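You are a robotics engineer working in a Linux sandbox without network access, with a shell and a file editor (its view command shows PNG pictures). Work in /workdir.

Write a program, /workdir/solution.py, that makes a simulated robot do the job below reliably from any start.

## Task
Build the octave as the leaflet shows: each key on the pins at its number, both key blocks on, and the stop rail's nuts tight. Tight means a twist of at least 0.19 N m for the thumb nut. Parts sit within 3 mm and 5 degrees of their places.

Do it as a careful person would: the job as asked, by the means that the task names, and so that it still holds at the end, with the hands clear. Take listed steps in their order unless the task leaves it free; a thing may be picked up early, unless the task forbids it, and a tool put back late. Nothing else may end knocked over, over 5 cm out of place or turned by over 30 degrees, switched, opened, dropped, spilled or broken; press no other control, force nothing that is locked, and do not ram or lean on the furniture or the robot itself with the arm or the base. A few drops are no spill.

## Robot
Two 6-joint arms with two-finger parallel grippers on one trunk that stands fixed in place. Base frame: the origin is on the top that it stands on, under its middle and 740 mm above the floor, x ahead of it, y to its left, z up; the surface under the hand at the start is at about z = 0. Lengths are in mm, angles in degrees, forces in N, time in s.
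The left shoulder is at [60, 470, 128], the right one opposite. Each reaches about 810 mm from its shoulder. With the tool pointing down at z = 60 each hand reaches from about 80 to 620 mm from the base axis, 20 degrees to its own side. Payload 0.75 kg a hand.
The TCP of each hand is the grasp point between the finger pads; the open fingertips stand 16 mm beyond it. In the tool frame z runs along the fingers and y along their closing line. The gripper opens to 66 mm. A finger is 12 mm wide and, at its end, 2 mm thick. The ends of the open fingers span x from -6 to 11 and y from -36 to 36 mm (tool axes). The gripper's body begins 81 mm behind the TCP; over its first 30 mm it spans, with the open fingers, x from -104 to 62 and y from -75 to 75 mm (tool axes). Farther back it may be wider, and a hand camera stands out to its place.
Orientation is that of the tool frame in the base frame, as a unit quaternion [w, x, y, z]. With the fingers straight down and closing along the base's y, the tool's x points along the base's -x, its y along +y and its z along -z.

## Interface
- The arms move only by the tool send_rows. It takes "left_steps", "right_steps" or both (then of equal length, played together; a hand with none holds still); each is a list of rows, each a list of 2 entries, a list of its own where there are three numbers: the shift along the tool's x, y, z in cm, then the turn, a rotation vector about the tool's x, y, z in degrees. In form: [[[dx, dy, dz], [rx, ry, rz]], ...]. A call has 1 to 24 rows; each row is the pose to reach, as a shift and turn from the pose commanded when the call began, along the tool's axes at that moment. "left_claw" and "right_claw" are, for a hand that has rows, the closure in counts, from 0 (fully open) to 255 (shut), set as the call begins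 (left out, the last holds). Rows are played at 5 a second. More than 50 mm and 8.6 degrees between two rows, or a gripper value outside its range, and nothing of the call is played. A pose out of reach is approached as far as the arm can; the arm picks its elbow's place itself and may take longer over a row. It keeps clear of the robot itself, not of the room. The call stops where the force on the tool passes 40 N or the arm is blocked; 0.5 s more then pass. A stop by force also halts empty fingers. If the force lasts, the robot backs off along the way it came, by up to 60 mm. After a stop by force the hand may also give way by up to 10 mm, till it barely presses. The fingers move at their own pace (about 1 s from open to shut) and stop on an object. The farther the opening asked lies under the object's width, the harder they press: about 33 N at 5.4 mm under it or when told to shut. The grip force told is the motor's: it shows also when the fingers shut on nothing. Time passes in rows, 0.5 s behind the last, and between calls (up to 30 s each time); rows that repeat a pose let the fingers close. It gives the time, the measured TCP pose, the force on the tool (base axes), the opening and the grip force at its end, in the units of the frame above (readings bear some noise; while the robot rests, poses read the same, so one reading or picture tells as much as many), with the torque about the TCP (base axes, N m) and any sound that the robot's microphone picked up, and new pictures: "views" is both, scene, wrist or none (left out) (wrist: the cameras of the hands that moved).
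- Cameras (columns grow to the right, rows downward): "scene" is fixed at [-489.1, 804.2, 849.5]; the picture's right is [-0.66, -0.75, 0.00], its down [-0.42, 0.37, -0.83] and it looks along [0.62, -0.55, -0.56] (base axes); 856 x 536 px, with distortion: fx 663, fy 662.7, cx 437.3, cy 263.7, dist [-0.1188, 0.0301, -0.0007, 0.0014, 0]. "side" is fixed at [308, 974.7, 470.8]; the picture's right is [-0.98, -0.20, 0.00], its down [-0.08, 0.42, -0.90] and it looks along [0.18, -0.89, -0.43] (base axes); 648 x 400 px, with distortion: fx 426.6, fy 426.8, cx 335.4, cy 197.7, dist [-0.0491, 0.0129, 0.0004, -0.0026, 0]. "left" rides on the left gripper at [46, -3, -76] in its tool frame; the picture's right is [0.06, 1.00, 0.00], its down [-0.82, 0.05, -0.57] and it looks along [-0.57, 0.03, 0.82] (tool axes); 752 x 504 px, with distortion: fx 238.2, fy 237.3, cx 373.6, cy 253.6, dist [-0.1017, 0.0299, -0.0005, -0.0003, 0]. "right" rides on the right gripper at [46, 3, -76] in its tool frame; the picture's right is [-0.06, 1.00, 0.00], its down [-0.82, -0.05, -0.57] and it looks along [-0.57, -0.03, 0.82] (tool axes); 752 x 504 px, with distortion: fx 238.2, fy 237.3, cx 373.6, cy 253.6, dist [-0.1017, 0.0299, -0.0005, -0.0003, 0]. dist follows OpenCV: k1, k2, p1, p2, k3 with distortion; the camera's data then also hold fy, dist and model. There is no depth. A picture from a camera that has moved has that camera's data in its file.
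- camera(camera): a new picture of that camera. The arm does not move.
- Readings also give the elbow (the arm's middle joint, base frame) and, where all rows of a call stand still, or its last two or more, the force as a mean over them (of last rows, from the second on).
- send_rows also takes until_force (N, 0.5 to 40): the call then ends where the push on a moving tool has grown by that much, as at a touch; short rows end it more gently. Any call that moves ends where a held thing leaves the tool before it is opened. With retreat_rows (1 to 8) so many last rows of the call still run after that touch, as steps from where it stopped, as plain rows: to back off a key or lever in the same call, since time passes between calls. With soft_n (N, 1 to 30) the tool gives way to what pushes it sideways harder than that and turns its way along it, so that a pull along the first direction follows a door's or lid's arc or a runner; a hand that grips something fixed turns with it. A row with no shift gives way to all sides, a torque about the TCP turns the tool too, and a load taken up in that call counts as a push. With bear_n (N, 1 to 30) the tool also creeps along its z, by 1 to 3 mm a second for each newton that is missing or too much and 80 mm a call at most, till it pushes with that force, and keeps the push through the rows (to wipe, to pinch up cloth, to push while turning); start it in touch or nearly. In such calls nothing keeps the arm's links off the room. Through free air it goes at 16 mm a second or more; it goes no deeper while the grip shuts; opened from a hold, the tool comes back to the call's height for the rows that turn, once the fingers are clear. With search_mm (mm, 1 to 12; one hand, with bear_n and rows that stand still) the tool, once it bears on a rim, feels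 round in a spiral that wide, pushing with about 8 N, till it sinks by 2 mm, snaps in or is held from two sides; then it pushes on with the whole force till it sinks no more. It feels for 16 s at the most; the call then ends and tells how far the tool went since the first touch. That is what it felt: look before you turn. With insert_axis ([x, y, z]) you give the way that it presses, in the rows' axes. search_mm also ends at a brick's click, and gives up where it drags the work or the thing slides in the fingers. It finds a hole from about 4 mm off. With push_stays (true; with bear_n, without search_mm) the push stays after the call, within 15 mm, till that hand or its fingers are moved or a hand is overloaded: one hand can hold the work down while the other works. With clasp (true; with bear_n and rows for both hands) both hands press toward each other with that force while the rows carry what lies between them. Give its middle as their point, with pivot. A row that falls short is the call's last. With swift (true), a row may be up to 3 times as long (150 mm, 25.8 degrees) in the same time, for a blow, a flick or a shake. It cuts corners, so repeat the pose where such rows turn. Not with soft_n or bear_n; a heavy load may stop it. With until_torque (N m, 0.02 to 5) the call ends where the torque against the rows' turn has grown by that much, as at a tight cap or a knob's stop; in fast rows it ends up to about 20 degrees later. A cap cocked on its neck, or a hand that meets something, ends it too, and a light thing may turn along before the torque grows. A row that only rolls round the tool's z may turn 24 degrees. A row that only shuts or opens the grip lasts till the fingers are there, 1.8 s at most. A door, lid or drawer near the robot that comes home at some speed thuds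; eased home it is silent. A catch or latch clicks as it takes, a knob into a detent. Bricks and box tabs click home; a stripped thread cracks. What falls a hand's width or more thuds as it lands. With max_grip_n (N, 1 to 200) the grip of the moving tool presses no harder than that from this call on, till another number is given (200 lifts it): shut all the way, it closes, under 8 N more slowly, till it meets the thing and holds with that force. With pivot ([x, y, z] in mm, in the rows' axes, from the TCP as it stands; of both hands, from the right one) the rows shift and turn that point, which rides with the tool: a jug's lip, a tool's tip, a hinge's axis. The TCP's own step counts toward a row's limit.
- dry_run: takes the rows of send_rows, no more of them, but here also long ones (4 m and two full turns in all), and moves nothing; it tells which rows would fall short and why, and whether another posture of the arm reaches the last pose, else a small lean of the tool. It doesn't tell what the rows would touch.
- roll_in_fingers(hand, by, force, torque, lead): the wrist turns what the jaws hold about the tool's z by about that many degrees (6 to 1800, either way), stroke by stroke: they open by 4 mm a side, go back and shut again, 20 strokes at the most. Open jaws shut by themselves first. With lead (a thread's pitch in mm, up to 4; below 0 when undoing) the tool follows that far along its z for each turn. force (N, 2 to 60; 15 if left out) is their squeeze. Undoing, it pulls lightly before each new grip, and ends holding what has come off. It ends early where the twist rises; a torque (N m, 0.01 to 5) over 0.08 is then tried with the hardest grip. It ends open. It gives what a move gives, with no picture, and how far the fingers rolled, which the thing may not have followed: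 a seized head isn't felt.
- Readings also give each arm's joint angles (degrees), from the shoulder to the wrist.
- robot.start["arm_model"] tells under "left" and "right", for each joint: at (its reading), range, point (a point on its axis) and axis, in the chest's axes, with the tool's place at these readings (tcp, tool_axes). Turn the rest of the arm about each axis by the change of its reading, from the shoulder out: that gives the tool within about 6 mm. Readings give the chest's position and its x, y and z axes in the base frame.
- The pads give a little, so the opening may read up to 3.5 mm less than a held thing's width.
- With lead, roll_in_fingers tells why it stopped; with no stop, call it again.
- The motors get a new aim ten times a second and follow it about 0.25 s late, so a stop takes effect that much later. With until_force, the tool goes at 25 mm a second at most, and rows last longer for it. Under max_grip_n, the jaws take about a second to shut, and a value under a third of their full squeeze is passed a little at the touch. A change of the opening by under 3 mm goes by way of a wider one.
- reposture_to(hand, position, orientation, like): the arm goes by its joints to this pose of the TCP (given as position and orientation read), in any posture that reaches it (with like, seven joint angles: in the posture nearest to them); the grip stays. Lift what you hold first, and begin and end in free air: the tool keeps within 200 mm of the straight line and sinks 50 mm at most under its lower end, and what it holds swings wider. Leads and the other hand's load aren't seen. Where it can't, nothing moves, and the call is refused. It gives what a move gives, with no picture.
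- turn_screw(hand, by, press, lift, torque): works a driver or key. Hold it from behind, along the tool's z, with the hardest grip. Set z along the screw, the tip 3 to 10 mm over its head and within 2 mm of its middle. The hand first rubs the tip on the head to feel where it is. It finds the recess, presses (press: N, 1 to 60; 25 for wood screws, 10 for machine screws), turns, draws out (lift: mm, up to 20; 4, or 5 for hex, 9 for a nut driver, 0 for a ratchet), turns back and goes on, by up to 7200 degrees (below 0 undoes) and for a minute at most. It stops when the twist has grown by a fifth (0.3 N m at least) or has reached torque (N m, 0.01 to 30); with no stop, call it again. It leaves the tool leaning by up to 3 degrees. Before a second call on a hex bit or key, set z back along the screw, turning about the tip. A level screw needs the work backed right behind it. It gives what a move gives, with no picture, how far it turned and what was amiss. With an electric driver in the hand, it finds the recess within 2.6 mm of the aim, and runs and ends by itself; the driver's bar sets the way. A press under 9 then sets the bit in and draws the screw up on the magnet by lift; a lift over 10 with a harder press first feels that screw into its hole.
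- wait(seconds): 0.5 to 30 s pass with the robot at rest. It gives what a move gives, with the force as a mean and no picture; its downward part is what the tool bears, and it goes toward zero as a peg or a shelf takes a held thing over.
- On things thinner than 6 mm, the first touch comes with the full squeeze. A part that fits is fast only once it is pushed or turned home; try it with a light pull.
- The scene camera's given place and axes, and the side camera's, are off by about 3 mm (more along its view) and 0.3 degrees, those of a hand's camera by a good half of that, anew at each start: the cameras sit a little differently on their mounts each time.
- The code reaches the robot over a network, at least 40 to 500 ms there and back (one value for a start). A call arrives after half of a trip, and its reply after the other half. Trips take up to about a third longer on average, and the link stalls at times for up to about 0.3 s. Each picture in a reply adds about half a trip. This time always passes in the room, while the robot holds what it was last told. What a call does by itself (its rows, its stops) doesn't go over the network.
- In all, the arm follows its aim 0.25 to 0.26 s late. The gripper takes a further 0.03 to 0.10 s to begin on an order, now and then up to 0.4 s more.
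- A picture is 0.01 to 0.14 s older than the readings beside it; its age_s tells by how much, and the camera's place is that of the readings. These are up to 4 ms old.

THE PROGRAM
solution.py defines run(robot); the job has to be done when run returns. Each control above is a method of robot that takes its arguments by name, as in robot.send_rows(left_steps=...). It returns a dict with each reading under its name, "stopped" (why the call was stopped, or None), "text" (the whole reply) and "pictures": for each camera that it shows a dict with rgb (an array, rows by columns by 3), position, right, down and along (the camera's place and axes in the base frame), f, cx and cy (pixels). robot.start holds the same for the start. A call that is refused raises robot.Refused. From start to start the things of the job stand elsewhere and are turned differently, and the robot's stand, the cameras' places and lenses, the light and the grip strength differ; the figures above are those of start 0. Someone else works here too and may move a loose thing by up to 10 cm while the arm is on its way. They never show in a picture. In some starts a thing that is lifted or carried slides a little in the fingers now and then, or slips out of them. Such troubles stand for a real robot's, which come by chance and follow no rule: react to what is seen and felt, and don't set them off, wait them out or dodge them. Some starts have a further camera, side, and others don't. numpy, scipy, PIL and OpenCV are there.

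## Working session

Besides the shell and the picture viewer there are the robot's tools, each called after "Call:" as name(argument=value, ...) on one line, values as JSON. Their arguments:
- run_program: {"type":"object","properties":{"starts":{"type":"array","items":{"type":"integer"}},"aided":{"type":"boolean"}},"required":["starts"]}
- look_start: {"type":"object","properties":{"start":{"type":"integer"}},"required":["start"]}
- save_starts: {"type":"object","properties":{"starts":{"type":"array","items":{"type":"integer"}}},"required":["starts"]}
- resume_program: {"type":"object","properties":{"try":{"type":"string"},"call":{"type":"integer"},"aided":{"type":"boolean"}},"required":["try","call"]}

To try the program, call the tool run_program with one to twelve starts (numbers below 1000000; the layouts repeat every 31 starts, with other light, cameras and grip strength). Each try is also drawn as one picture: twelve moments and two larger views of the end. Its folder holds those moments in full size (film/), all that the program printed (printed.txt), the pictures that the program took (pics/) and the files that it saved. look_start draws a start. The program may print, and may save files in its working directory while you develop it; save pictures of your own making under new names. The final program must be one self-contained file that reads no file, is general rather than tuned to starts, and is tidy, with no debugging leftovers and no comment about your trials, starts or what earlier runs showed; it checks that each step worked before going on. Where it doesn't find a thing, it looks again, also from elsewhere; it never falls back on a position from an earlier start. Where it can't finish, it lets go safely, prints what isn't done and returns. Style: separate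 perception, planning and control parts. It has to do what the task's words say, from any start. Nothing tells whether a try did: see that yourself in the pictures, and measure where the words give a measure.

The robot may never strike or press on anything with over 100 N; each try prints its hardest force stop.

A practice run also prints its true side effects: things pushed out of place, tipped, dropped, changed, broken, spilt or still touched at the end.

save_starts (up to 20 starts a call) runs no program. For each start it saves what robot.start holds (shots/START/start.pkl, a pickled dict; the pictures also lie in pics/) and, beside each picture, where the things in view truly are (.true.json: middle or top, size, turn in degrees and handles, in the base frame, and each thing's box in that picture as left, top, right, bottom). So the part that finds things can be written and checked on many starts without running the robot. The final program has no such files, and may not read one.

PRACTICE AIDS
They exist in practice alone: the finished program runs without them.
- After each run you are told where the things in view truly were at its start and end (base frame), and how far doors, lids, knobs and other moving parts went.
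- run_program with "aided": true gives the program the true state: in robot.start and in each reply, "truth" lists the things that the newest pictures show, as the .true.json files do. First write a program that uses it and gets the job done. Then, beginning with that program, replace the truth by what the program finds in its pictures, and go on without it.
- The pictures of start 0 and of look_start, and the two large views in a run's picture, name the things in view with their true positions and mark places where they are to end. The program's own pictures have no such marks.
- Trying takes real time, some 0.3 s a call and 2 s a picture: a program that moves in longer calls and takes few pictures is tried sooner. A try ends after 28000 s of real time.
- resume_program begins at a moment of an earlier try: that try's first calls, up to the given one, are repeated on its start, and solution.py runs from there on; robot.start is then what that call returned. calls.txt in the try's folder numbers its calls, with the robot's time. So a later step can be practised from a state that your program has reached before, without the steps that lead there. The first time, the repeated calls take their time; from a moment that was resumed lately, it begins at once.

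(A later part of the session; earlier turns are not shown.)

View /workdir/v/a.png

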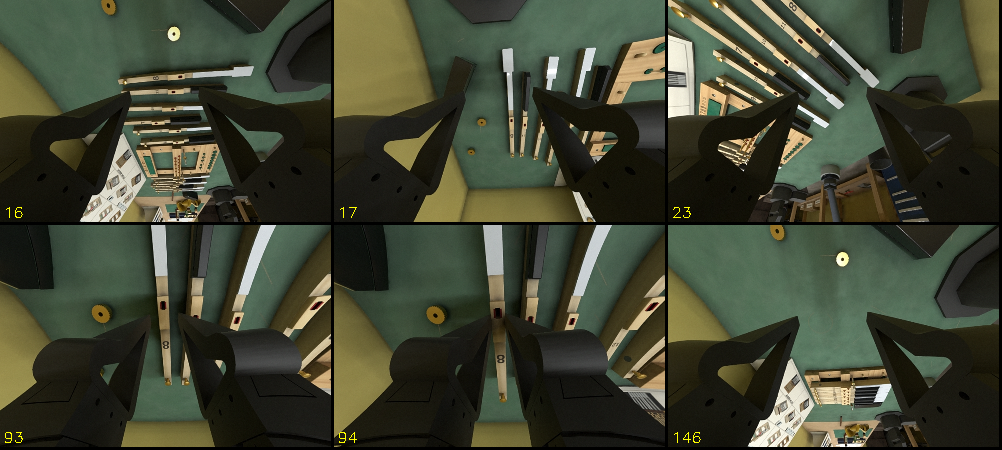

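```bash
cd /workdir; ls; wc -l src/*.py; cat src/10_geometry.py src/20_parts.py
```

```text
build.sh
crop.py
dev
mont.py
pics
runs
shots
solution.py
src
start0
v
  138 src/10_geometry.py
  346 src/20_parts.py
  252 src/30_vision.py
   64 src/40_calibrate.py
  123 src/42_keys.py
  159 src/44_others.py
  187 src/46_scene.py
  227 src/48_plan.py
  305 src/50_arm.py
  275 src/60_job.py
 2076 total
from copy import copy
from functools import lru_cache
from itertools import chain, islice, product, takewhile

import numpy as np
import cv2
from scipy.optimize import least_squares
from scipy.spatial import ConvexHull
from scipy.spatial.transform import Rotation

# ----------------------------------------------------------------------------
# Geometry: poses are 4 x 4 matrices, lengths in mm
# ----------------------------------------------------------------------------

UP = np.array([0.0, 0.0, 1.0])
inv = np.linalg.inv
norm = np.linalg.norm


def pose(rotation, position):
    matrix = np.eye(4)
    matrix[:3, :3] = rotation
    matrix[:3, 3] = position
    return matrix


def shift(x=0.0, y=0.0, z=0.0):
    return pose(np.eye(3), (x, y, z))


def rotation_of(vector):
    return cv2.Rodrigues(np.asarray(vector, float))[0]


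def rotation_vector(rotation):
    return Rotation.from_matrix(rotation[:3, :3]).as_rotvec()


def turn(axis, degrees):
    return pose(rotation_of(np.eye(3)["xyz".index(axis)] * np.radians(degrees)), 0)


def flat(x, y, yaw, z=0.0):
    """The pose of a thing that stands level."""
    return shift(x, y, z) @ turn("z", yaw)


def yaw_of(matrix):
    return float(np.degrees(np.arctan2(matrix[1, 0], matrix[0, 0])))


def levelled(matrix, z=0.0):
    return flat(matrix[0, 3], matrix[1, 3], yaw_of(matrix), z)


def from_twist(twist):
    """A pose from a shift (mm) and a rotation vector (degrees)."""
    return pose(rotation_of(np.radians(twist[3:6])), twist[:3])


def to_twist(matrix):
    return np.r_[matrix[:3, 3], np.degrees(rotation_vector(matrix))]


def apply(matrix, points):
    return np.asarray(points, float) @ matrix[:3, :3].T + matrix[:3, 3]


def unit(vectors):
    vectors = np.asarray(vectors, float)
    return vectors / (norm(vectors, axis=-1, keepdims=True) + 1e-12)


def nearest_rotation(matrix):
    left, _, right = np.linalg.svd(matrix)
    return left @ right


def wrapped(degrees):
    return (degrees + 180.0) % 360.0 - 180.0


def box_corners(low, high):
    return np.array([(x, y, z) for x in (low[0], high[0]) for y in (low[1], high[1])
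                     for z in (low[2], high[2])], float)


def prism_corners(x, y, radius, z0, z1, count=8):
    angles = (np.arange(count) + 0.5) * 2 * np.pi / count
    return np.array([(x + radius * np.cos(a), y + radius * np.sin(a), z) for a in angles for z in (z0, z1)])


class Solid:
    """A convex body, kept as its corners and its bounding planes."""

    def __init__(self, corners, planes=None):
        self.corners = np.asarray(corners, float)
        if planes is None:
            planes = np.unique(ConvexHull(self.corners).equations.round(6), axis=0)
        self.planes = planes
        self.low, self.high = self.corners.min(0), self.corners.max(0)

    def placed(self, matrix):
        return Solid(apply(matrix, self.corners), self.planes @ inv(matrix))

    def depth(self, points):
        """How far points lie inside; negative outside."""
        return -(points @ self.planes[:, :3].T + self.planes[:, 3]).max(-1)

    def gap_to(self, other):
        """How far the other body at least stays outside one of this body's planes."""
        return (other.corners @ self.planes[:, :3].T + self.planes[:, 3]).min(0).max()

    def hides(self, points, eye, grow):
        """Whether the body, grown by so many mm, lies between the points and the eye."""
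        rate = (eye - points) @ self.planes[:, :3].T
        room = grow - points @ self.planes[:, :3].T - self.planes[:, 3]
        along = room / np.where(np.abs(rate) < 1e-9, 1e-9, rate)
        enter = np.where(rate < -1e-9, along, 0.0).max(1)
        leave = np.where(rate >= -1e-9, along, 1.0).min(1)
        return leave > np.maximum(enter, 0.004)


def placed(solids, matrix):
    return [solid.placed(matrix) for solid in solids]


def gap(bodies, obstacles, enough):
    """The least distance between two sets of solids, up to enough; negative where they overlap."""
    least = enough
    lows, highs = np.array([o.low for o in obstacles]), np.array([o.high for o in obstacles])
    for body in bodies:
        rough = np.maximum(lows - body.high, body.low - highs).max(1)
        for i in np.flatnonzero(rough < least):
            least = min(least, max(rough[i], body.gap_to(obstacles[i]), obstacles[i].gap_to(body)))
    return least


# ----------------------------------------------------------------------------
# The parts. Frame axes: x from the key fronts to the back, y to the left, z up,
# origin under the frame's middle. Each part's axes are parallel to these when it is in place.
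# ----------------------------------------------------------------------------

NATURALS = (1, 3, 5, 6, 8, 10, 12)
SHARPS = (2, 4, 7, 9, 11)
KEYS = tuple(range(1, 13))
HEAD_PITCH = 23.6
KEY_BED = 31.0
BALANCE_PIN_TOP = 68.5
FRONT_PIN_TOP = 39.5
STICK_TOP = 24.2
BUTTON_TOP = 30.8
BOARD_TOP = 18.0
STUD_X, STUD_Y, STUD_TOP, COLLAR_TOP = -17.8, 104.5, 81.5, 58.0
BLOCK_X, BLOCK_HEIGHT, DOWEL_TOP = -103.5, 48.0, 32.0
RAIL_HEIGHT = 12.0
NUT_HEIGHT, NUT_SEAT, THREAD_START = 14.0, COLLAR_TOP + RAIL_HEIGHT, 6.4

LIGHTER = np.array([0.65, 0.65, 0.4])
DARKER = -LIGHTER
BLUER = np.array([0.0, 0.3, 1.0])
ANY_TONE = np.zeros(3)


def stick_pitch(number):
    return HEAD_PITCH * (3 / 5 if number <= 5 else 4 / 7)


def stick_y(number):
    if number <= 5:
        return 3.5 * HEAD_PITCH - (number - 0.5) * stick_pitch(number)
    return 0.5 * HEAD_PITCH - (number - 5.5) * stick_pitch(number)


def balance_pin_x(number):
    return 1.1 if number in NATURALS else 17.1


def front_pin(number):
    if number in NATURALS:
        return -154.0, (3 - NATURALS.index(number)) * HEAD_PITCH
    return -108.0, stick_y(number)


class Shape:
    """Sample points on the edges of a part, and the solids that make up its body.

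    Each sample has the edge's direction, the normals of its own face and of the side beyond it,
    and the colour step expected from the side to the face. Samples with a radius stand for the
    outline of a rod; those marked as outline count only where the side is turned away.
    """

    FIELDS = ("point", "along", "face", "side", "tone", "radius", "outline", "weight")

    def __init__(self):
        self.point, self.along, self.face, self.side, self.tone = (np.zeros((0, 3)) for _ in range(5))
        self.radius, self.outline, self.weight = (np.zeros(0) for _ in range(3))
        self.solids = []

    def add(self, points, along, face, side, tone, radius=0.0, outline=False, weight=1.0):
        for name, value in zip(self.FIELDS, (points, unit(along), face, side, tone, radius, outline, weight)):
            old = getattr(self, name)
            setattr(self, name, np.concatenate([old, np.broadcast_to(value, (len(points),) + old.shape[1:])]))

    def edge(self, start, end, face, side, tone, step=4.0, **more):
        start, end = np.array(start, float), np.array(end, float)
        count = max(2, round(norm(end - start) / step))
        places = (np.arange(count)[:, None] + 1.0) / (count + 1)
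        self.add(start + places * (end - start), end - start, face, side, tone, **more)

    def rim(self, x0, x1, y0, y1, z, tone, sides="fblr", step=4.0, **more):
        """The front, back, left or right edges of a level rectangle."""
        edges = {"f": ((x0, y0, z), (x0, y1, z), (-1, 0, 0)), "b": ((x1, y0, z), (x1, y1, z), (1, 0, 0)),
                 "l": ((x0, y1, z), (x1, y1, z), (0, 1, 0)), "r": ((x0, y0, z), (x1, y0, z), (0, -1, 0))}
        for name in sides:
            start, end, side = edges[name]
            self.edge(start, end, UP, side, tone, step, **more)

    def skyline(self, start, end, face, side, step=3.0):
        """An edge that counts where just one of its two faces is in view."""
        for near, far in ((face, side), (side, face)):
            self.edge(start, end, near, far, ANY_TONE, step, outline=True)

    def ring(self, x, y, z, radius, tone, count, foot=False, **more):
        """The edge of a disc's top or, with foot, of its bottom."""
        angle = np.arange(count) * 2 * np.pi / count
        out = np.c_[np.cos(angle), np.sin(angle), np.zeros(count)]
        face, side = (out, -UP) if foot else (UP, out)
        self.add((x, y, z) + radius * out, np.cross(UP, out), face, side, tone, **more)

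    def disc(self, x, y, z0, z1, radius, tone, count):
        self.ring(x, y, z1, radius, tone, count, outline=True)
        self.ring(x, y, z0, radius, tone, count, foot=True)

    def rod(self, x, y, z0, z1, radius, step=4.0):
        for sign in (1, -1):
            self.edge((x, y, z0), (x, y, z1), 0.0, 0.0, ANY_TONE, step, radius=sign * radius)

    def box(self, low, high):
        self.solids.append(Solid(box_corners(low, high)))

    def include(self, other, matrix, weight=1.0):
        rotation = matrix[:3, :3].T
        self.add(apply(matrix, other.point), other.along @ rotation, other.face @ rotation,
                 other.side @ rotation, other.tone, other.radius, other.outline, weight * other.weight)
        self.solids += other.body(matrix)

    def body(self, matrix):
        return placed(self.solids, matrix)


def frame_shape():
    shape = Shape()
    for x0, x1, z in ((-174, -86, BOARD_TOP), (-8, 28, 29), (116, 174, 26.9)):
        shape.box((x0, -126, 0), (x1, 126, z))
        shape.rim(x0, x1, -126, 126, z, LIGHTER, "lr", 5)
        shape.rim(x0, x1, -82, 82, z, LIGHTER, "fb", 6)
    for y0, y1 in ((-126, -82.1), (82.1, 126)):
        shape.box((-174, y0, 0), (174, y1, BOARD_TOP))
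        for x0, x1 in ((-86, -8), (28, 116)):
            shape.rim(x0, x1, y0, y1, BOARD_TOP, LIGHTER, "lr", 5)
        for x, z, side in ((-174, BOARD_TOP, "f"), (-8, 29, "f"), (116, 26.9, "f"), (174, 26.9, "b")):
            shape.rim(x, x, y0, y1, z, LIGHTER, side, 4)
        shape.rim(28, 28, y0, y1, 29, LIGHTER, "b", 4, weight=0.3)
    shape.box((122.2, -86, 0), (152, 86, 30.8))
    shape.rim(122.2, 152, -86, 86, 30.8, DARKER, step=6, outline=True)
    for number in KEYS:
        x, y = balance_pin_x(number), stick_y(number)
        shape.disc(x, y, 29, KEY_BED, 5.0, DARKER, 8)
        shape.rod(x, y, 38, 60, 1.8, 8)
        radius, count = (9.35, 12) if number in NATURALS else (6.05, 8)
        shape.disc(*front_pin(number), BOARD_TOP, 20.9, radius, DARKER, count)
    for sign in (1, -1):
        shape.rod(STUD_X, sign * STUD_Y, 64, 80, 2.5, 3)
        shape.box((STUD_X - 5, sign * STUD_Y - 5, COLLAR_TOP - 5), (STUD_X + 5, sign * STUD_Y + 5, COLLAR_TOP))
    return shape


def key_shape(number):
    """A key, with its origin under the stick's middle line."""
    shape = Shape()
    half = (stick_pitch(number) - 1.0) / 2
    natural = number in NATURALS
    shape.box((-176 if natural else -124.8, -half, 0), (154.2, half, STICK_TOP))
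    shape.box((-8.9, -half, 0), (31, half, BUTTON_TOP))
    shape.box((131, -3.5, 24), (138, 3.5, 35.4))
    shape.rim(32, 154.2, -half, half, STICK_TOP, LIGHTER, "lr")
    shape.rim(32, 154.2, -half, half, STICK_TOP, LIGHTER, "b", 2)
    shape.rim(-27, -9, -half, half, STICK_TOP, LIGHTER, "lr", 3)
    shape.rim(-8.9, 31, -half, half, BUTTON_TOP, LIGHTER, "lr", 3)
    shape.rim(-8.9, 31, -half, half, BUTTON_TOP, LIGHTER, "fb", 2, weight=0.5)
    x = balance_pin_x(number)
    shape.rim(x - 4.75, x + 4.75, -2.2, 2.2, BUTTON_TOP, DARKER, "fb", 1, weight=1.5)
    shape.rim(x - 4.5, x + 4.5, -3.5, 3.5, BUTTON_TOP, DARKER, "lr", 2, weight=1.5)
    shape.ring(134.3, 0, 35.6, 5.1, -BLUER, 10, outline=True, weight=0.5)
    if natural:
        middle, tail = front_pin(number)[1] - stick_y(number), half + 0.12
        left, right = middle + 11.4, middle - 11.4
        shape.box((-176, right, 0), (-127, left, 26.6))
        shape.box((-127, -tail, 0), (-29, tail, 26.6))
        shape.rim(-174, -127, right, left, 26.6, LIGHTER, "lr")
        shape.rim(-176, -127, right + 1, left - 1, 26.6, LIGHTER, "f", 2)
        shape.rim(-127, -29, -tail, tail, 26.6, LIGHTER, "lr")
        shape.rim(-127, -29, -tail, tail, 26.6, BLUER, "b", 2)
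        for y0, y1 in ((right, -tail), (tail, left)):
            if y1 - y0 > 3:
                shape.rim(-176, -127, y0, y1, 26.6, LIGHTER, "b", 2)
    else:
        foot = box_corners((-124.8, -5.9, 24), (-27.5, 5.9, STICK_TOP))
        top = box_corners((-118.7, -4, 36.8), (-27.5, 4, 37))
        shape.solids.append(Solid(np.r_[foot, top]))
        shape.rim(-118.7, -27.5, -4.2, 4.2, 36.8, DARKER, outline=True, weight=0.3)
        shape.edge((-27.5, -half, STICK_TOP), (-27.5, half, STICK_TOP), (1, 0, 0), -UP, DARKER, 2)
        for sign in (1, -1):
            shape.edge((-124.8, sign * half, 12.1), (-27.5, sign * half, 12.1), (0, sign, 0), -UP, DARKER, 6, weight=0.5)
    return shape


def block_shape():
    """A key block; its rounded end is the front."""
    shape = Shape()
    half = 19.5
    profile = [(-72.5, 0), (-72.5, 34.5), (-65, 43), (-55, 46.6), (-42, 48), (72.5, 48), (72.5, 0)]
    shape.solids.append(Solid([(x, y, z) for x, z in profile for y in (-half, half)]))
    faces = [unit((z0 - z1, 0, x1 - x0)) for (x0, z0), (x1, z1) in zip(profile, profile[1:])]
    for (x0, z0), (x1, z1), face in zip(profile, profile[1:], faces):
        for sign in (1, -1):
            ends = (x0, sign * half, z0), (x1, sign * half, z1)
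            if face[2] > 0.5:
                shape.edge(*ends, face, (0, sign, 0), ANY_TONE, 4.0 if face[2] == 1 else 2.0)
            else:
                shape.skyline(*ends, face, (0, sign, 0))
    for (x, z), before, after in zip(profile[1:], faces, faces[1:]):
        shape.skyline((x, -half, z), (x, half, z), before, after, 2.0)
    for sign in (1, -1):
        shape.edge((-72.5, sign * half, 0), (72.5, sign * half, 0), (0, sign, 0), -UP, DARKER, 5, weight=0.5)
        shape.edge((sign * 72.5, -half, 0), (sign * 72.5, half, 0), (sign, 0, 0), -UP, DARKER, 3, weight=0.5)
    return shape


def rail_shape():
    shape = Shape()
    shape.box((-120, -7, 0), (120, 7, RAIL_HEIGHT))
    shape.rim(-120, 120, -6.9, 6.9, RAIL_HEIGHT, ANY_TONE, "lr")
    shape.rim(-120, 120, -6.9, 6.9, RAIL_HEIGHT, ANY_TONE, "fb", 1.5)
    for sign in (1, -1):
        shape.ring(sign * STUD_Y, 0, RAIL_HEIGHT, 3.05, DARKER, 12, weight=1.5)
    return shape


def nut_shape():
    shape = Shape()
    shape.solids.append(Solid(prism_corners(0, 0, 12.8, 0, NUT_HEIGHT, 12)))
    shape.ring(0, 0, NUT_HEIGHT, 12.6, ANY_TONE, 40)
    shape.ring(0, 0, 4.7, 12.7, ANY_TONE, 30, foot=True, weight=0.6)
    shape.ring(0, 0, NUT_HEIGHT, 3.05, DARKER, 20, weight=1.5)
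    return shape


def pin_solids():
    """The pins, dowels and studs that stand on the frame."""
    pins = [(balance_pin_x(n), stick_y(n), 1.8, BALANCE_PIN_TOP) for n in KEYS]
    pins += [(*front_pin(n), 1.6, FRONT_PIN_TOP) for n in KEYS]
    for y in (STUD_Y, -STUD_Y):
        pins += [(STUD_X, y, 2.5, STUD_TOP), (BLOCK_X - 42.5, y, 4, DOWEL_TOP), (BLOCK_X + 42.5, y, 4, DOWEL_TOP)]
    return [Solid(box_corners((x - r, y - r, BOARD_TOP), (x + r, y + r, top))) for x, y, r, top in pins]


@lru_cache(maxsize=None)
def finger_shape(opening):
    """Both fingers in the tool's axes."""
    shape = Shape()
    tip = [(7.3, 0, 16), (-2.1, 0, 16), (7.3, 3, 16), (-2.1, 3, 16)]
    blade = tip + [(-24, 6.2, -45), (-21, 6.2, -62), (19, 4, -39), (19, 25, -39), (-12, 25, -60)]
    knuckle = [(x, y, z) for x, z in ((20, -39), (27, -46), (30, -55), (22, -63), (-19, -62)) for y in (4.5, 25)]
    carriage = [(x, y, z) for x, y, z in ((22, 5, -60), (22, 24, -60), (-19, 6, -60), (-19, 24, -60),
                                          (27, 5, -80), (27, 30, -80), (-19, 6.5, -80), (-19, 30, -80))]
    for sign in (1, -1):
        def place(points):
            return (np.array(points, float) + (0, opening / 2, 0)) * (1, sign, 1)
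        shape.solids += [Solid(place(points)) for points in (blade, knuckle, carriage)]
        toward_camera = unit((1, 0, -1))
        shape.edge(*place([(6.5, 0.08, 16), (-1.5, 0.04, 16)]), toward_camera, (0, -sign, 0), DARKER, 1.2)
        shape.edge(*place([(-2.15, 0.04, 16), (-24.05, 6.21, -45)]), toward_camera, (0, -sign, 0), DARKER, 2.5)
        shape.edge(*place([(7.25, 4.21, 16), (14.6, 17.19, -18)]), toward_camera, (0, sign, 0), DARKER, 2)
    return shape


def key_seat(number):
    return shift(0, stick_y(number), KEY_BED)


FRAME, PINS = frame_shape(), pin_solids()
KEY_SHAPES = {number: key_shape(number) for number in KEYS}
BLOCK, RAIL, NUT = block_shape(), rail_shape(), nut_shape()
HAND_BODY = [Solid(box_corners(low, high)) for low, high in (
    ((-104, -75, -111), (62, 75, -81)), ((25, -25, -110), (80, 25, -63)),
    ((-122, -35, -170), (-30, 35, -105)), ((-45, -45, -240), (45, 45, -111)))]
TURNED = turn("z", 180)


def hand_pose(x, y, z, yaw=0.0, lean=0.0):
    """Fingers down; at yaw 0 the camera is on the side of -x and looks toward +x.
    A positive lean swings the fingers toward the camera's side."""
    return flat(x, y, yaw, z) @ turn("y", 180 + lean)


def grip_pose(x, z, yaw, lean, tilt=0.0, centred=False):
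    """The tool's pose on a part with the fingertips at x and z; centred puts the tool's axis there."""
    return shift(x, 0, z) @ turn("x", tilt) @ hand_pose(0, 0, 0, yaw, lean) @ shift(0 if centred else -2.5, 0, -16)


class Part:
    """A loose part.

    place is its pose on the frame, and turns are the yaws that leave it looking the same.
    entry is the height over its place at which it meets its pins, and play the misalignment
    allowed there (x and y in mm, yaw in degrees). grips are tool poses on the part, each with
    a cost; fetch_grips serve only to bring it nearer.
    """

    def __init__(self, name, shape, side, width, place, entry, play, grips, fetch_grips=(), turns=(0,)):
        self.name, self.shape, self.side, self.width = name, shape, side, width
        self.turns = [turn("z", yaw) for yaw in turns]
        self.seats = [place @ turned for turned in self.turns]
        self.entry, self.play = entry, np.array(play)
        self.grips = sorted(grips, key=lambda pair: pair[0])
        self.fetch_grips = sorted([*grips, *fetch_grips], key=lambda pair: pair[0])
        self.number = None
        self.pose = None
        self.last_seen = None
        self.seat = None

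    def seen_at(self, placement):
        self.pose = self.last_seen = placement


def key_part(number):
    spots = [(x, BUTTON_TOP) for x in (-3, 3, 9, 15, 21, 27)] + [(44, STICK_TOP)]
    spots += [(-45, 26.6), (-70, 26.6)] if number in NATURALS else []
    attitudes = [(abs(lean - 8) / 12, 180, lean) for lean in (-20, -10, 0, 8, 15, 21, 26, 30, 34)]
    attitudes += [(1 + abs(lean - 5) / 8, 0, lean) for lean in (-32, -26, -20, -13, -5, 5, 15)]
    grips = [(cost + abs(x - 12) / 25, grip_pose(x, top - 8 + abs(lean) / 25, yaw, lean))
             for x, top in spots for cost, yaw, lean in attitudes]
    part = Part(f"key {number}", KEY_SHAPES[number], "left" if number <= 6 else "right", 13,
                key_seat(number), BALANCE_PIN_TOP - KEY_BED, (0.8, 0.65, 0.18), grips)
    part.number = number
    return part


def block_part(side, sign):
    """The grips for seating keep the block's square end in the camera's view."""
    def grips(spots, leans=(0, -10, 10, -20, 20, -30, 30)):
        return [(abs(x) / 15 + abs(lean) / 12, grip_pose(x, BLOCK_HEIGHT - 11, yaw, lean))
                for x, yaw in spots for lean in leans]
    return Part(f"{side} key block", BLOCK, side, 40, shift(BLOCK_X, sign * STUD_Y, BOARD_TOP),
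                DOWEL_TOP - BOARD_TOP, (0.9, 0.7, 0.4),
                grips([(-24, 0), (-12, 0), (0, 0), (12, 0), (24, 0), (18, 180), (28, 180)]),
                grips([(-28, 180), (-14, 180), (0, 180)]) + grips(product((-28, 0, 28), (0, 180)), (-40, 40)))


def rail_part():
    """The grips for seating keep both of the rail's holes in the camera's view."""
    grips = [(abs(x + 55) / 20 + abs(lean - 5) / 12, grip_pose(x, 2.5 + abs(lean) / 15, 0, lean))
             for x in (-55, -68) for lean in (-30, -20, -10, 0, 10, 20, 30)]
    anywhere = [(1 + abs(x) / 40 + abs(lean) / 12 + abs(tilt) / 3, grip_pose(x, 3 + abs(lean) / 15 + abs(tilt) / 6, 0, lean, tilt))
                for x in (0, -50, 50) for lean in (-25, 0, 25) for tilt in (-20, -15, -9, 0, 9, 15, 20)]
    return Part("stop rail", RAIL, "left", 14, flat(STUD_X, 0, 90, COLLAR_TOP), STUD_TOP - COLLAR_TOP,
                (0.5, 0.5, 0.15), grips, anywhere, (0, 180))


def nut_part(side, sign):
    def grips(leans):
        return [(abs(lean) / 10, grip_pose(0, 2.5 + abs(lean) / 12, 0, lean, centred=True)) for lean in leans]
    return Part(f"{side} thumb nut", NUT, "right", 26, shift(STUD_X, sign * STUD_Y, NUT_SEAT), STUD_TOP - NUT_SEAT,
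                (0.6, 0.6, 180), grips([0]), grips([10, 20, 30, -10, -20]), range(0, 360, 30))


def parts_in_order():
    sides = (("left", 1), ("right", -1))
    return [*map(key_part, KEYS), *(block_part(*side) for side in sides), rail_part(),
            *(nut_part(*side) for side in sides[::-1])]
```

```bash
cd /workdir; cat src/50_arm.py
```

```text
# ----------------------------------------------------------------------------
# Control: one arm
# ----------------------------------------------------------------------------

JOINTS = [0, 1, 3, 4, 5, 6]
STRETCH_LIMIT = 594.0
FULL_OPENING, FULL_GRIP = 66.0, 200.0
WALL_CLEARANCE = 60.0


class Trouble(Exception):
    """A step did not work."""


class Kinematics:
    """The chain of joints, angles in degrees."""

    def __init__(self, model, chest):
        self.home = np.array(model["at"])[JOINTS]
        self.limits = np.array(model["range"])[JOINTS]
        self.points = np.array(model["point"])[JOINTS] + chest
        self.axes = unit(np.array(model["axis"])[JOINTS])
        self.home_tool = pose(nearest_rotation(np.array(model["tool_axes"]).T), np.array(model["tcp"]) + chest)
        self.shoulder = self.points[1]
        self.wrist = apply(inv(self.home_tool), self.points[4])

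    def chain(self, joints):
        """The tool's pose, and each joint's axis and a point on it."""
        link, axes, points = np.eye(4), [], []
        for axis, point, angle in zip(self.axes, self.points, np.radians(joints - self.home)):
            axes.append(link[:3, :3] @ axis)
            points.append(apply(link, point))
            rotation = rotation_of(axis * angle)
            link = link @ pose(rotation, point - rotation @ point)
        return link @ self.home_tool, np.array(axes), np.array(points)

    def forward(self, joints):
        return self.chain(joints)[0]

    def inverse(self, goal, joints):
        """The joint angles for the goal that are near the given ones, or None."""
        for _ in range(40):
            tool, axes, points = self.chain(joints)
            error = np.r_[(goal[:3, 3] - tool[:3, 3]) / 200, rotation_vector(goal @ inv(tool))]
            if norm(error) < 1e-6:
                return joints
            slopes = np.r_[np.cross(axes, tool[:3, 3] - points).T / 200, axes.T]
            step = np.degrees(np.linalg.solve(slopes.T @ slopes + 1e-6 * np.eye(6), slopes.T @ error))
            joints = joints + step * min(1.0, 20 / np.abs(step).max())
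        return None

    def solve(self, goal):
        """The joint angles for the goal with the elbow up and the wrist not flipped, or None."""
        def heading(point):
            return np.degrees(np.arctan2(*(point - self.shoulder)[1::-1]))
        swing = wrapped(heading(apply(goal, self.wrist)) - heading(self.points[4]))
        joints = np.array([self.home[0] + swing * np.sign(self.axes[0, 2]), 10, 80, 0, 90, 0])
        tool, axes, _ = self.chain(joints)
        joints[5] = rotation_vector(goal @ inv(tool)) @ axes[5] * 180 / np.pi
        joints = self.inverse(goal, joints)
        return None if joints is None else wrapped(joints)

    def stretch(self, tool):
        return norm(apply(tool, self.wrist) - self.shoulder)

    def upper_arm(self, joints):
        """The elbow, and the bend of the upper arm that stands out behind it."""
        _, axes, points = self.chain(joints)
        reach = points[2] - points[1]
        return np.array([points[2], points[2] - 0.04 * reach - 0.19 * np.cross(axes[1], reach)])

    def gravity(self, joints):
        """Roughly the torque of the arm's weight about each joint, in N m."""
        tool, axes, points = self.chain(joints)
        weights = ((1, (points[1] + points[2]) / 2, 8.0), (2, (points[2] + points[4]) / 2, 9.0),
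                   (5, (points[4] + tool[:3, 3]) / 2, 8.0))
        return np.array([sum(force * np.cross(centre - points[j], -UP) @ axes[j]
                             for link, centre, force in weights if link >= j) for j in range(6)]) / 1000


class Friction:
    """By how many degrees each joint's command has to lead it: a sag under the arm's weight,
    and half a dead band in the direction of travel. Both are learnt from the moves."""

    def __init__(self):
        self.values = np.array([[0, 0, 0.16, 0], [-0.07, -0.175, 0.45, 0.1], [0.08, -0.13, 0.21, 0.065],
                                [0, -0.2, 0.12, 0], [0.03, -0.2, 0.22, 0], [0, 0, 0.17, 0]])
        self.doubt = np.array([np.diag(np.square([0.15, 0.05, 0.15, 0.05])) for _ in range(6)])

    @staticmethod
    def _terms(gravity, direction):
        return np.c_[np.ones(6), gravity, direction, direction * np.abs(gravity)]

    def lead(self, gravity, direction):
        return (self._terms(gravity, direction) * self.values).sum(1)

    def learn(self, gravity, direction, shortfall):
        terms = self._terms(gravity, direction)
        for j in np.flatnonzero(np.abs(direction) > 0.9):
            self.doubt[j] += np.diag(np.square([0.02, 0.002, 0.01, 0.002]))
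            gain = self.doubt[j] @ terms[j] / (terms[j] @ self.doubt[j] @ terms[j] + 0.12 ** 2)
            self.values[j] += gain * np.clip(shortfall[j], -0.6, 0.6)
            self.doubt[j] -= np.outer(gain, terms[j] @ self.doubt[j])


class Arm:
    """Moves one hand to true poses. The joint readings are off by constant offsets."""

    def __init__(self, link, side, walls):
        start = link.robot.start
        self.link, self.side, self.walls = link, side, walls
        self.kinematics = Kinematics(start["arm_model"][side], np.array(start["chest position"]))
        self.friction = Friction()
        self.offsets = np.zeros(6)
        self.given_mount = inv(self.read_pose()) @ camera_pose(start["pictures"][side])
        self.mount = self.given_mount
        self.aim = None
        self.outward = 1 if side == "left" else -1

    def reading(self, name):
        return self.link.readings[f"{self.side}_{name}"]

    def read_pose(self):
        w, x, y, z = self.reading("orientation")
        return pose(Rotation.from_quat([x, y, z, w]).as_matrix(), self.reading("position"))

    def read_joints(self):
        rough = np.array(self.reading("joint angles"))[JOINTS]
        exact = self.kinematics.inverse(self.read_pose(), rough)
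        return rough if exact is None or np.abs(exact - rough).max() > 1 else exact

    def tool(self):
        return self.kinematics.forward(self.read_joints() + self.offsets)

    def opening(self):
        return self.reading("grip_width")

    def look(self):
        data = self.link.picture(self.side)
        return self.picture_from(data, self.read_joints(), self.opening())

    def picture_from(self, data, joints, opening):
        tool = self.kinematics.forward(joints + self.offsets)
        picture = Picture(data, tool @ self.mount, finger_shape(round(opening)).body(tool))
        picture.tool, picture.source = tool, (data, joints, opening)
        return picture

    def route(self, goals, speed, joints=None):
        """Joint angles, one set a row, along straight lines through the goals; None if out of reach."""
        joints = self.read_joints() + self.offsets if joints is None else joints
        rows = [joints]
        for goal in goals:
            legs = (self._leg(rows[-1], goal, speed, way) for way in (0, 1))
            leg = next((leg for leg in legs if leg), None)
            if leg is None:
                return None
            rows += leg
        return np.array(rows)

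    def _leg(self, joints, goal, speed, long_way):
        start = self.kinematics.forward(joints)
        heading = wrapped(yaw_of(goal[:, [1]]) - yaw_of(start[:, [1]]))
        heading -= 360 * np.sign(heading) * long_way
        rest = rotation_vector(inv(turn("z", heading) @ start) @ goal)
        travel = goal[:3, 3] - start[:3, 3]
        count = max(norm(travel) / (0.2 * speed), (abs(heading) + np.degrees(norm(rest))) / min(6.5, 0.06 * speed))
        ramp = 3 if count > 3 and speed > 80 else 1
        pace = np.convolve(np.ones(max(1, int(np.ceil(count)))), np.ones(ramp))
        rows, least = [], min(1.5, self.slack(joints) - 0.5)
        for part in np.cumsum(pace) / pace.sum():
            rotation = (turn("z", heading * part) @ start)[:3, :3] @ rotation_of(rest * part)
            joints = self.kinematics.inverse(pose(rotation, start[:3, 3] + travel * part), joints)
            if joints is None or self.slack(joints) < least:
                return None
            rows.append(joints)
        return rows

    def slack(self, joints):
        """How far the joints stay from their limits, the elbow from being straight, and the arm from the wall."""
        read = joints - self.offsets
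        low, high = self.kinematics.limits.T
        return min(*(read - low), *(high - read), read[2] - 12, self._wall_slack(joints))

    def _wall_slack(self, joints):
        return (self.kinematics.upper_arm(joints)[:, 1].min() - self.walls.right - WALL_CLEARANCE) / 3

    def reaches(self, goal, lift=0.0):
        """Whether the hand gets to the goal, and straight up from it, with room for corrections."""
        if self.kinematics.stretch(shift(z=lift) @ goal) > STRETCH_LIMIT:
            return False
        joints = self.kinematics.solve(goal)
        return joints is not None and self.slack(joints) > 4

    def within_reach(self, goal):
        """The goal, moved level toward the shoulder or away from it as far as needed to be within reach."""
        out = apply(goal, self.kinematics.wrist) - self.kinematics.shoulder
        excess = norm(out[:2]) - np.sqrt((STRETCH_LIMIT - 2) ** 2 - out[2] ** 2)
        if excess > 0:
            return shift(*(-excess * unit(out[:2]))) @ goal
        for push in range(0, 300, 10):
            moved = shift(*(push * unit(out[:2]))) @ goal
            joints = self.kinematics.solve(moved)
            if joints is not None and (out[1] < 0 or self._wall_slack(joints) > 4.5):
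                return moved
        return goal

    def move(self, *goals, speed=160.0, opening=None, contact=False, settle=True, **options):
        """Go through the goals. With settle, the joints are left at rest in the middle of their
        dead bands, where they do not creep. With contact, the hand may be held back."""
        self.resume()
        route = self.route(goals, speed)
        if route is None:
            raise Trouble(f"the {self.side} hand cannot reach {goals[-1][:3, 3].round()}")
        direction = np.clip(np.diff(route, axis=0) * len(route) / 0.1, -1, 1)
        gravity = [self.kinematics.gravity(joints) for joints in route]
        plan = [(0, 0.9 * direction[0])] + [(i + 1, way) for i, way in enumerate(direction)]
        plan += [plan[-1]] * 2 + [(len(route) - 1, np.zeros(6))] if settle else []
        rows = [route[i] - self.offsets + self.friction.lead(gravity[i], way) for i, way in plan]
        stopped = self.play([self.kinematics.forward(joints) for joints in rows], opening, **options)
        if settle and not (contact or stopped):
            self.friction.learn(gravity[-1], direction[-1], route[-1] - self.offsets - self.read_joints())
        if stopped and not contact:
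            raise Trouble(f"the {self.side} hand was stopped: {stopped}")
        return stopped

    def play(self, aims, opening=None, **options):
        """Send commanded poses as rows; returns why the robot stopped, if it did."""
        if opening is not None:
            options[f"{self.side}_claw"] = int(np.clip(round(255 * (1 - opening / FULL_OPENING)), 0, 255))
        aims = self._within_row_limits(aims)
        for first in range(0, len(aims), 24):
            chunk = aims[first:first + 24]
            stopped = self._send([to_twist(inv(self.aim) @ aim) for aim in chunk], options)
            if stopped:
                return stopped
        return None

    def _send(self, twists, options):
        rows = [[(twist[:3] / 10).tolist(), twist[3:].tolist()] for twist in twists]
        reply = self.link.call("send_rows", **{f"{self.side}_steps": rows}, **options)
        stopped = reply["stopped"] or next((name for name in reply if "out of reach" in name), None)
        self.aim = None if stopped else self.aim @ from_twist(twists[-1])
        return stopped

    def _within_row_limits(self, aims):
        rows = [self.aim]
        for aim in aims:
            last = rows[-1]
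            step = to_twist(inv(last) @ aim)
            count = int(max(norm(step[:3]) / 48, norm(step[3:]) / 8.2)) + 1
            rows += [last @ from_twist(step * (i + 1) / count) for i in range(count)]
        return rows[1:]

    def resume(self):
        """If the commanded pose is not known, command the one at which the arm stands."""
        if self.aim is not None:
            return
        joints = self.read_joints()
        aim = self.kinematics.forward(joints + self.friction.lead(self.kinematics.gravity(joints), np.zeros(6)))
        x, y, z, w = Rotation.from_matrix(aim[:3, :3]).as_quat()
        self.link.call("reposture_to", hand=self.side, position=aim[:3, 3].tolist(), orientation=[w, x, y, z],
                       like=self.reading("joint angles"))
        self.aim = aim

    def grip(self, opening, force=FULL_GRIP):
        self.resume()
        self.play([self.aim] * 4, opening, max_grip_n=force)
        return self.opening()

    def wrist(self):
        """The wrist's roll; it grows as the hand turns clockwise, seen from behind."""
        return self.read_joints()[5] * np.sign(self.kinematics.axes[5] @ self.kinematics.home_tool[:3, 2])

    def roll(self, degrees, step=22.0, **options):
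        """Turn the hand about its own axis; returns whether that ended at the torque given as until_torque."""
        self.resume()
        count = int(abs(degrees) / step) + 1
        stopped = self._send([np.eye(6)[5] * degrees * min(1.0, (i + 1) / count) for i in range(count + 2)], options)
        if stopped and "torque" not in stopped:
            raise Trouble(f"the {self.side} hand was stopped: {stopped}")
        return bool(stopped)


class Link:
    """The connection to the robot; it keeps the latest readings."""

    def __init__(self, robot):
        self.robot = robot
        self.readings = robot.start

    def call(self, name, **arguments):
        try:
            self.readings = getattr(self.robot, name)(**arguments)
        except self.robot.Refused as refusal:
            raise Trouble(f"{name} was refused: {refusal}") from refusal
        return self.readings

    def picture(self, camera):
        return self.robot.camera(camera=camera)["pictures"][camera]


def camera_pose(data):
    return pose(nearest_rotation(np.c_[data["right"], data["down"], data["along"]]), data["position"])
```

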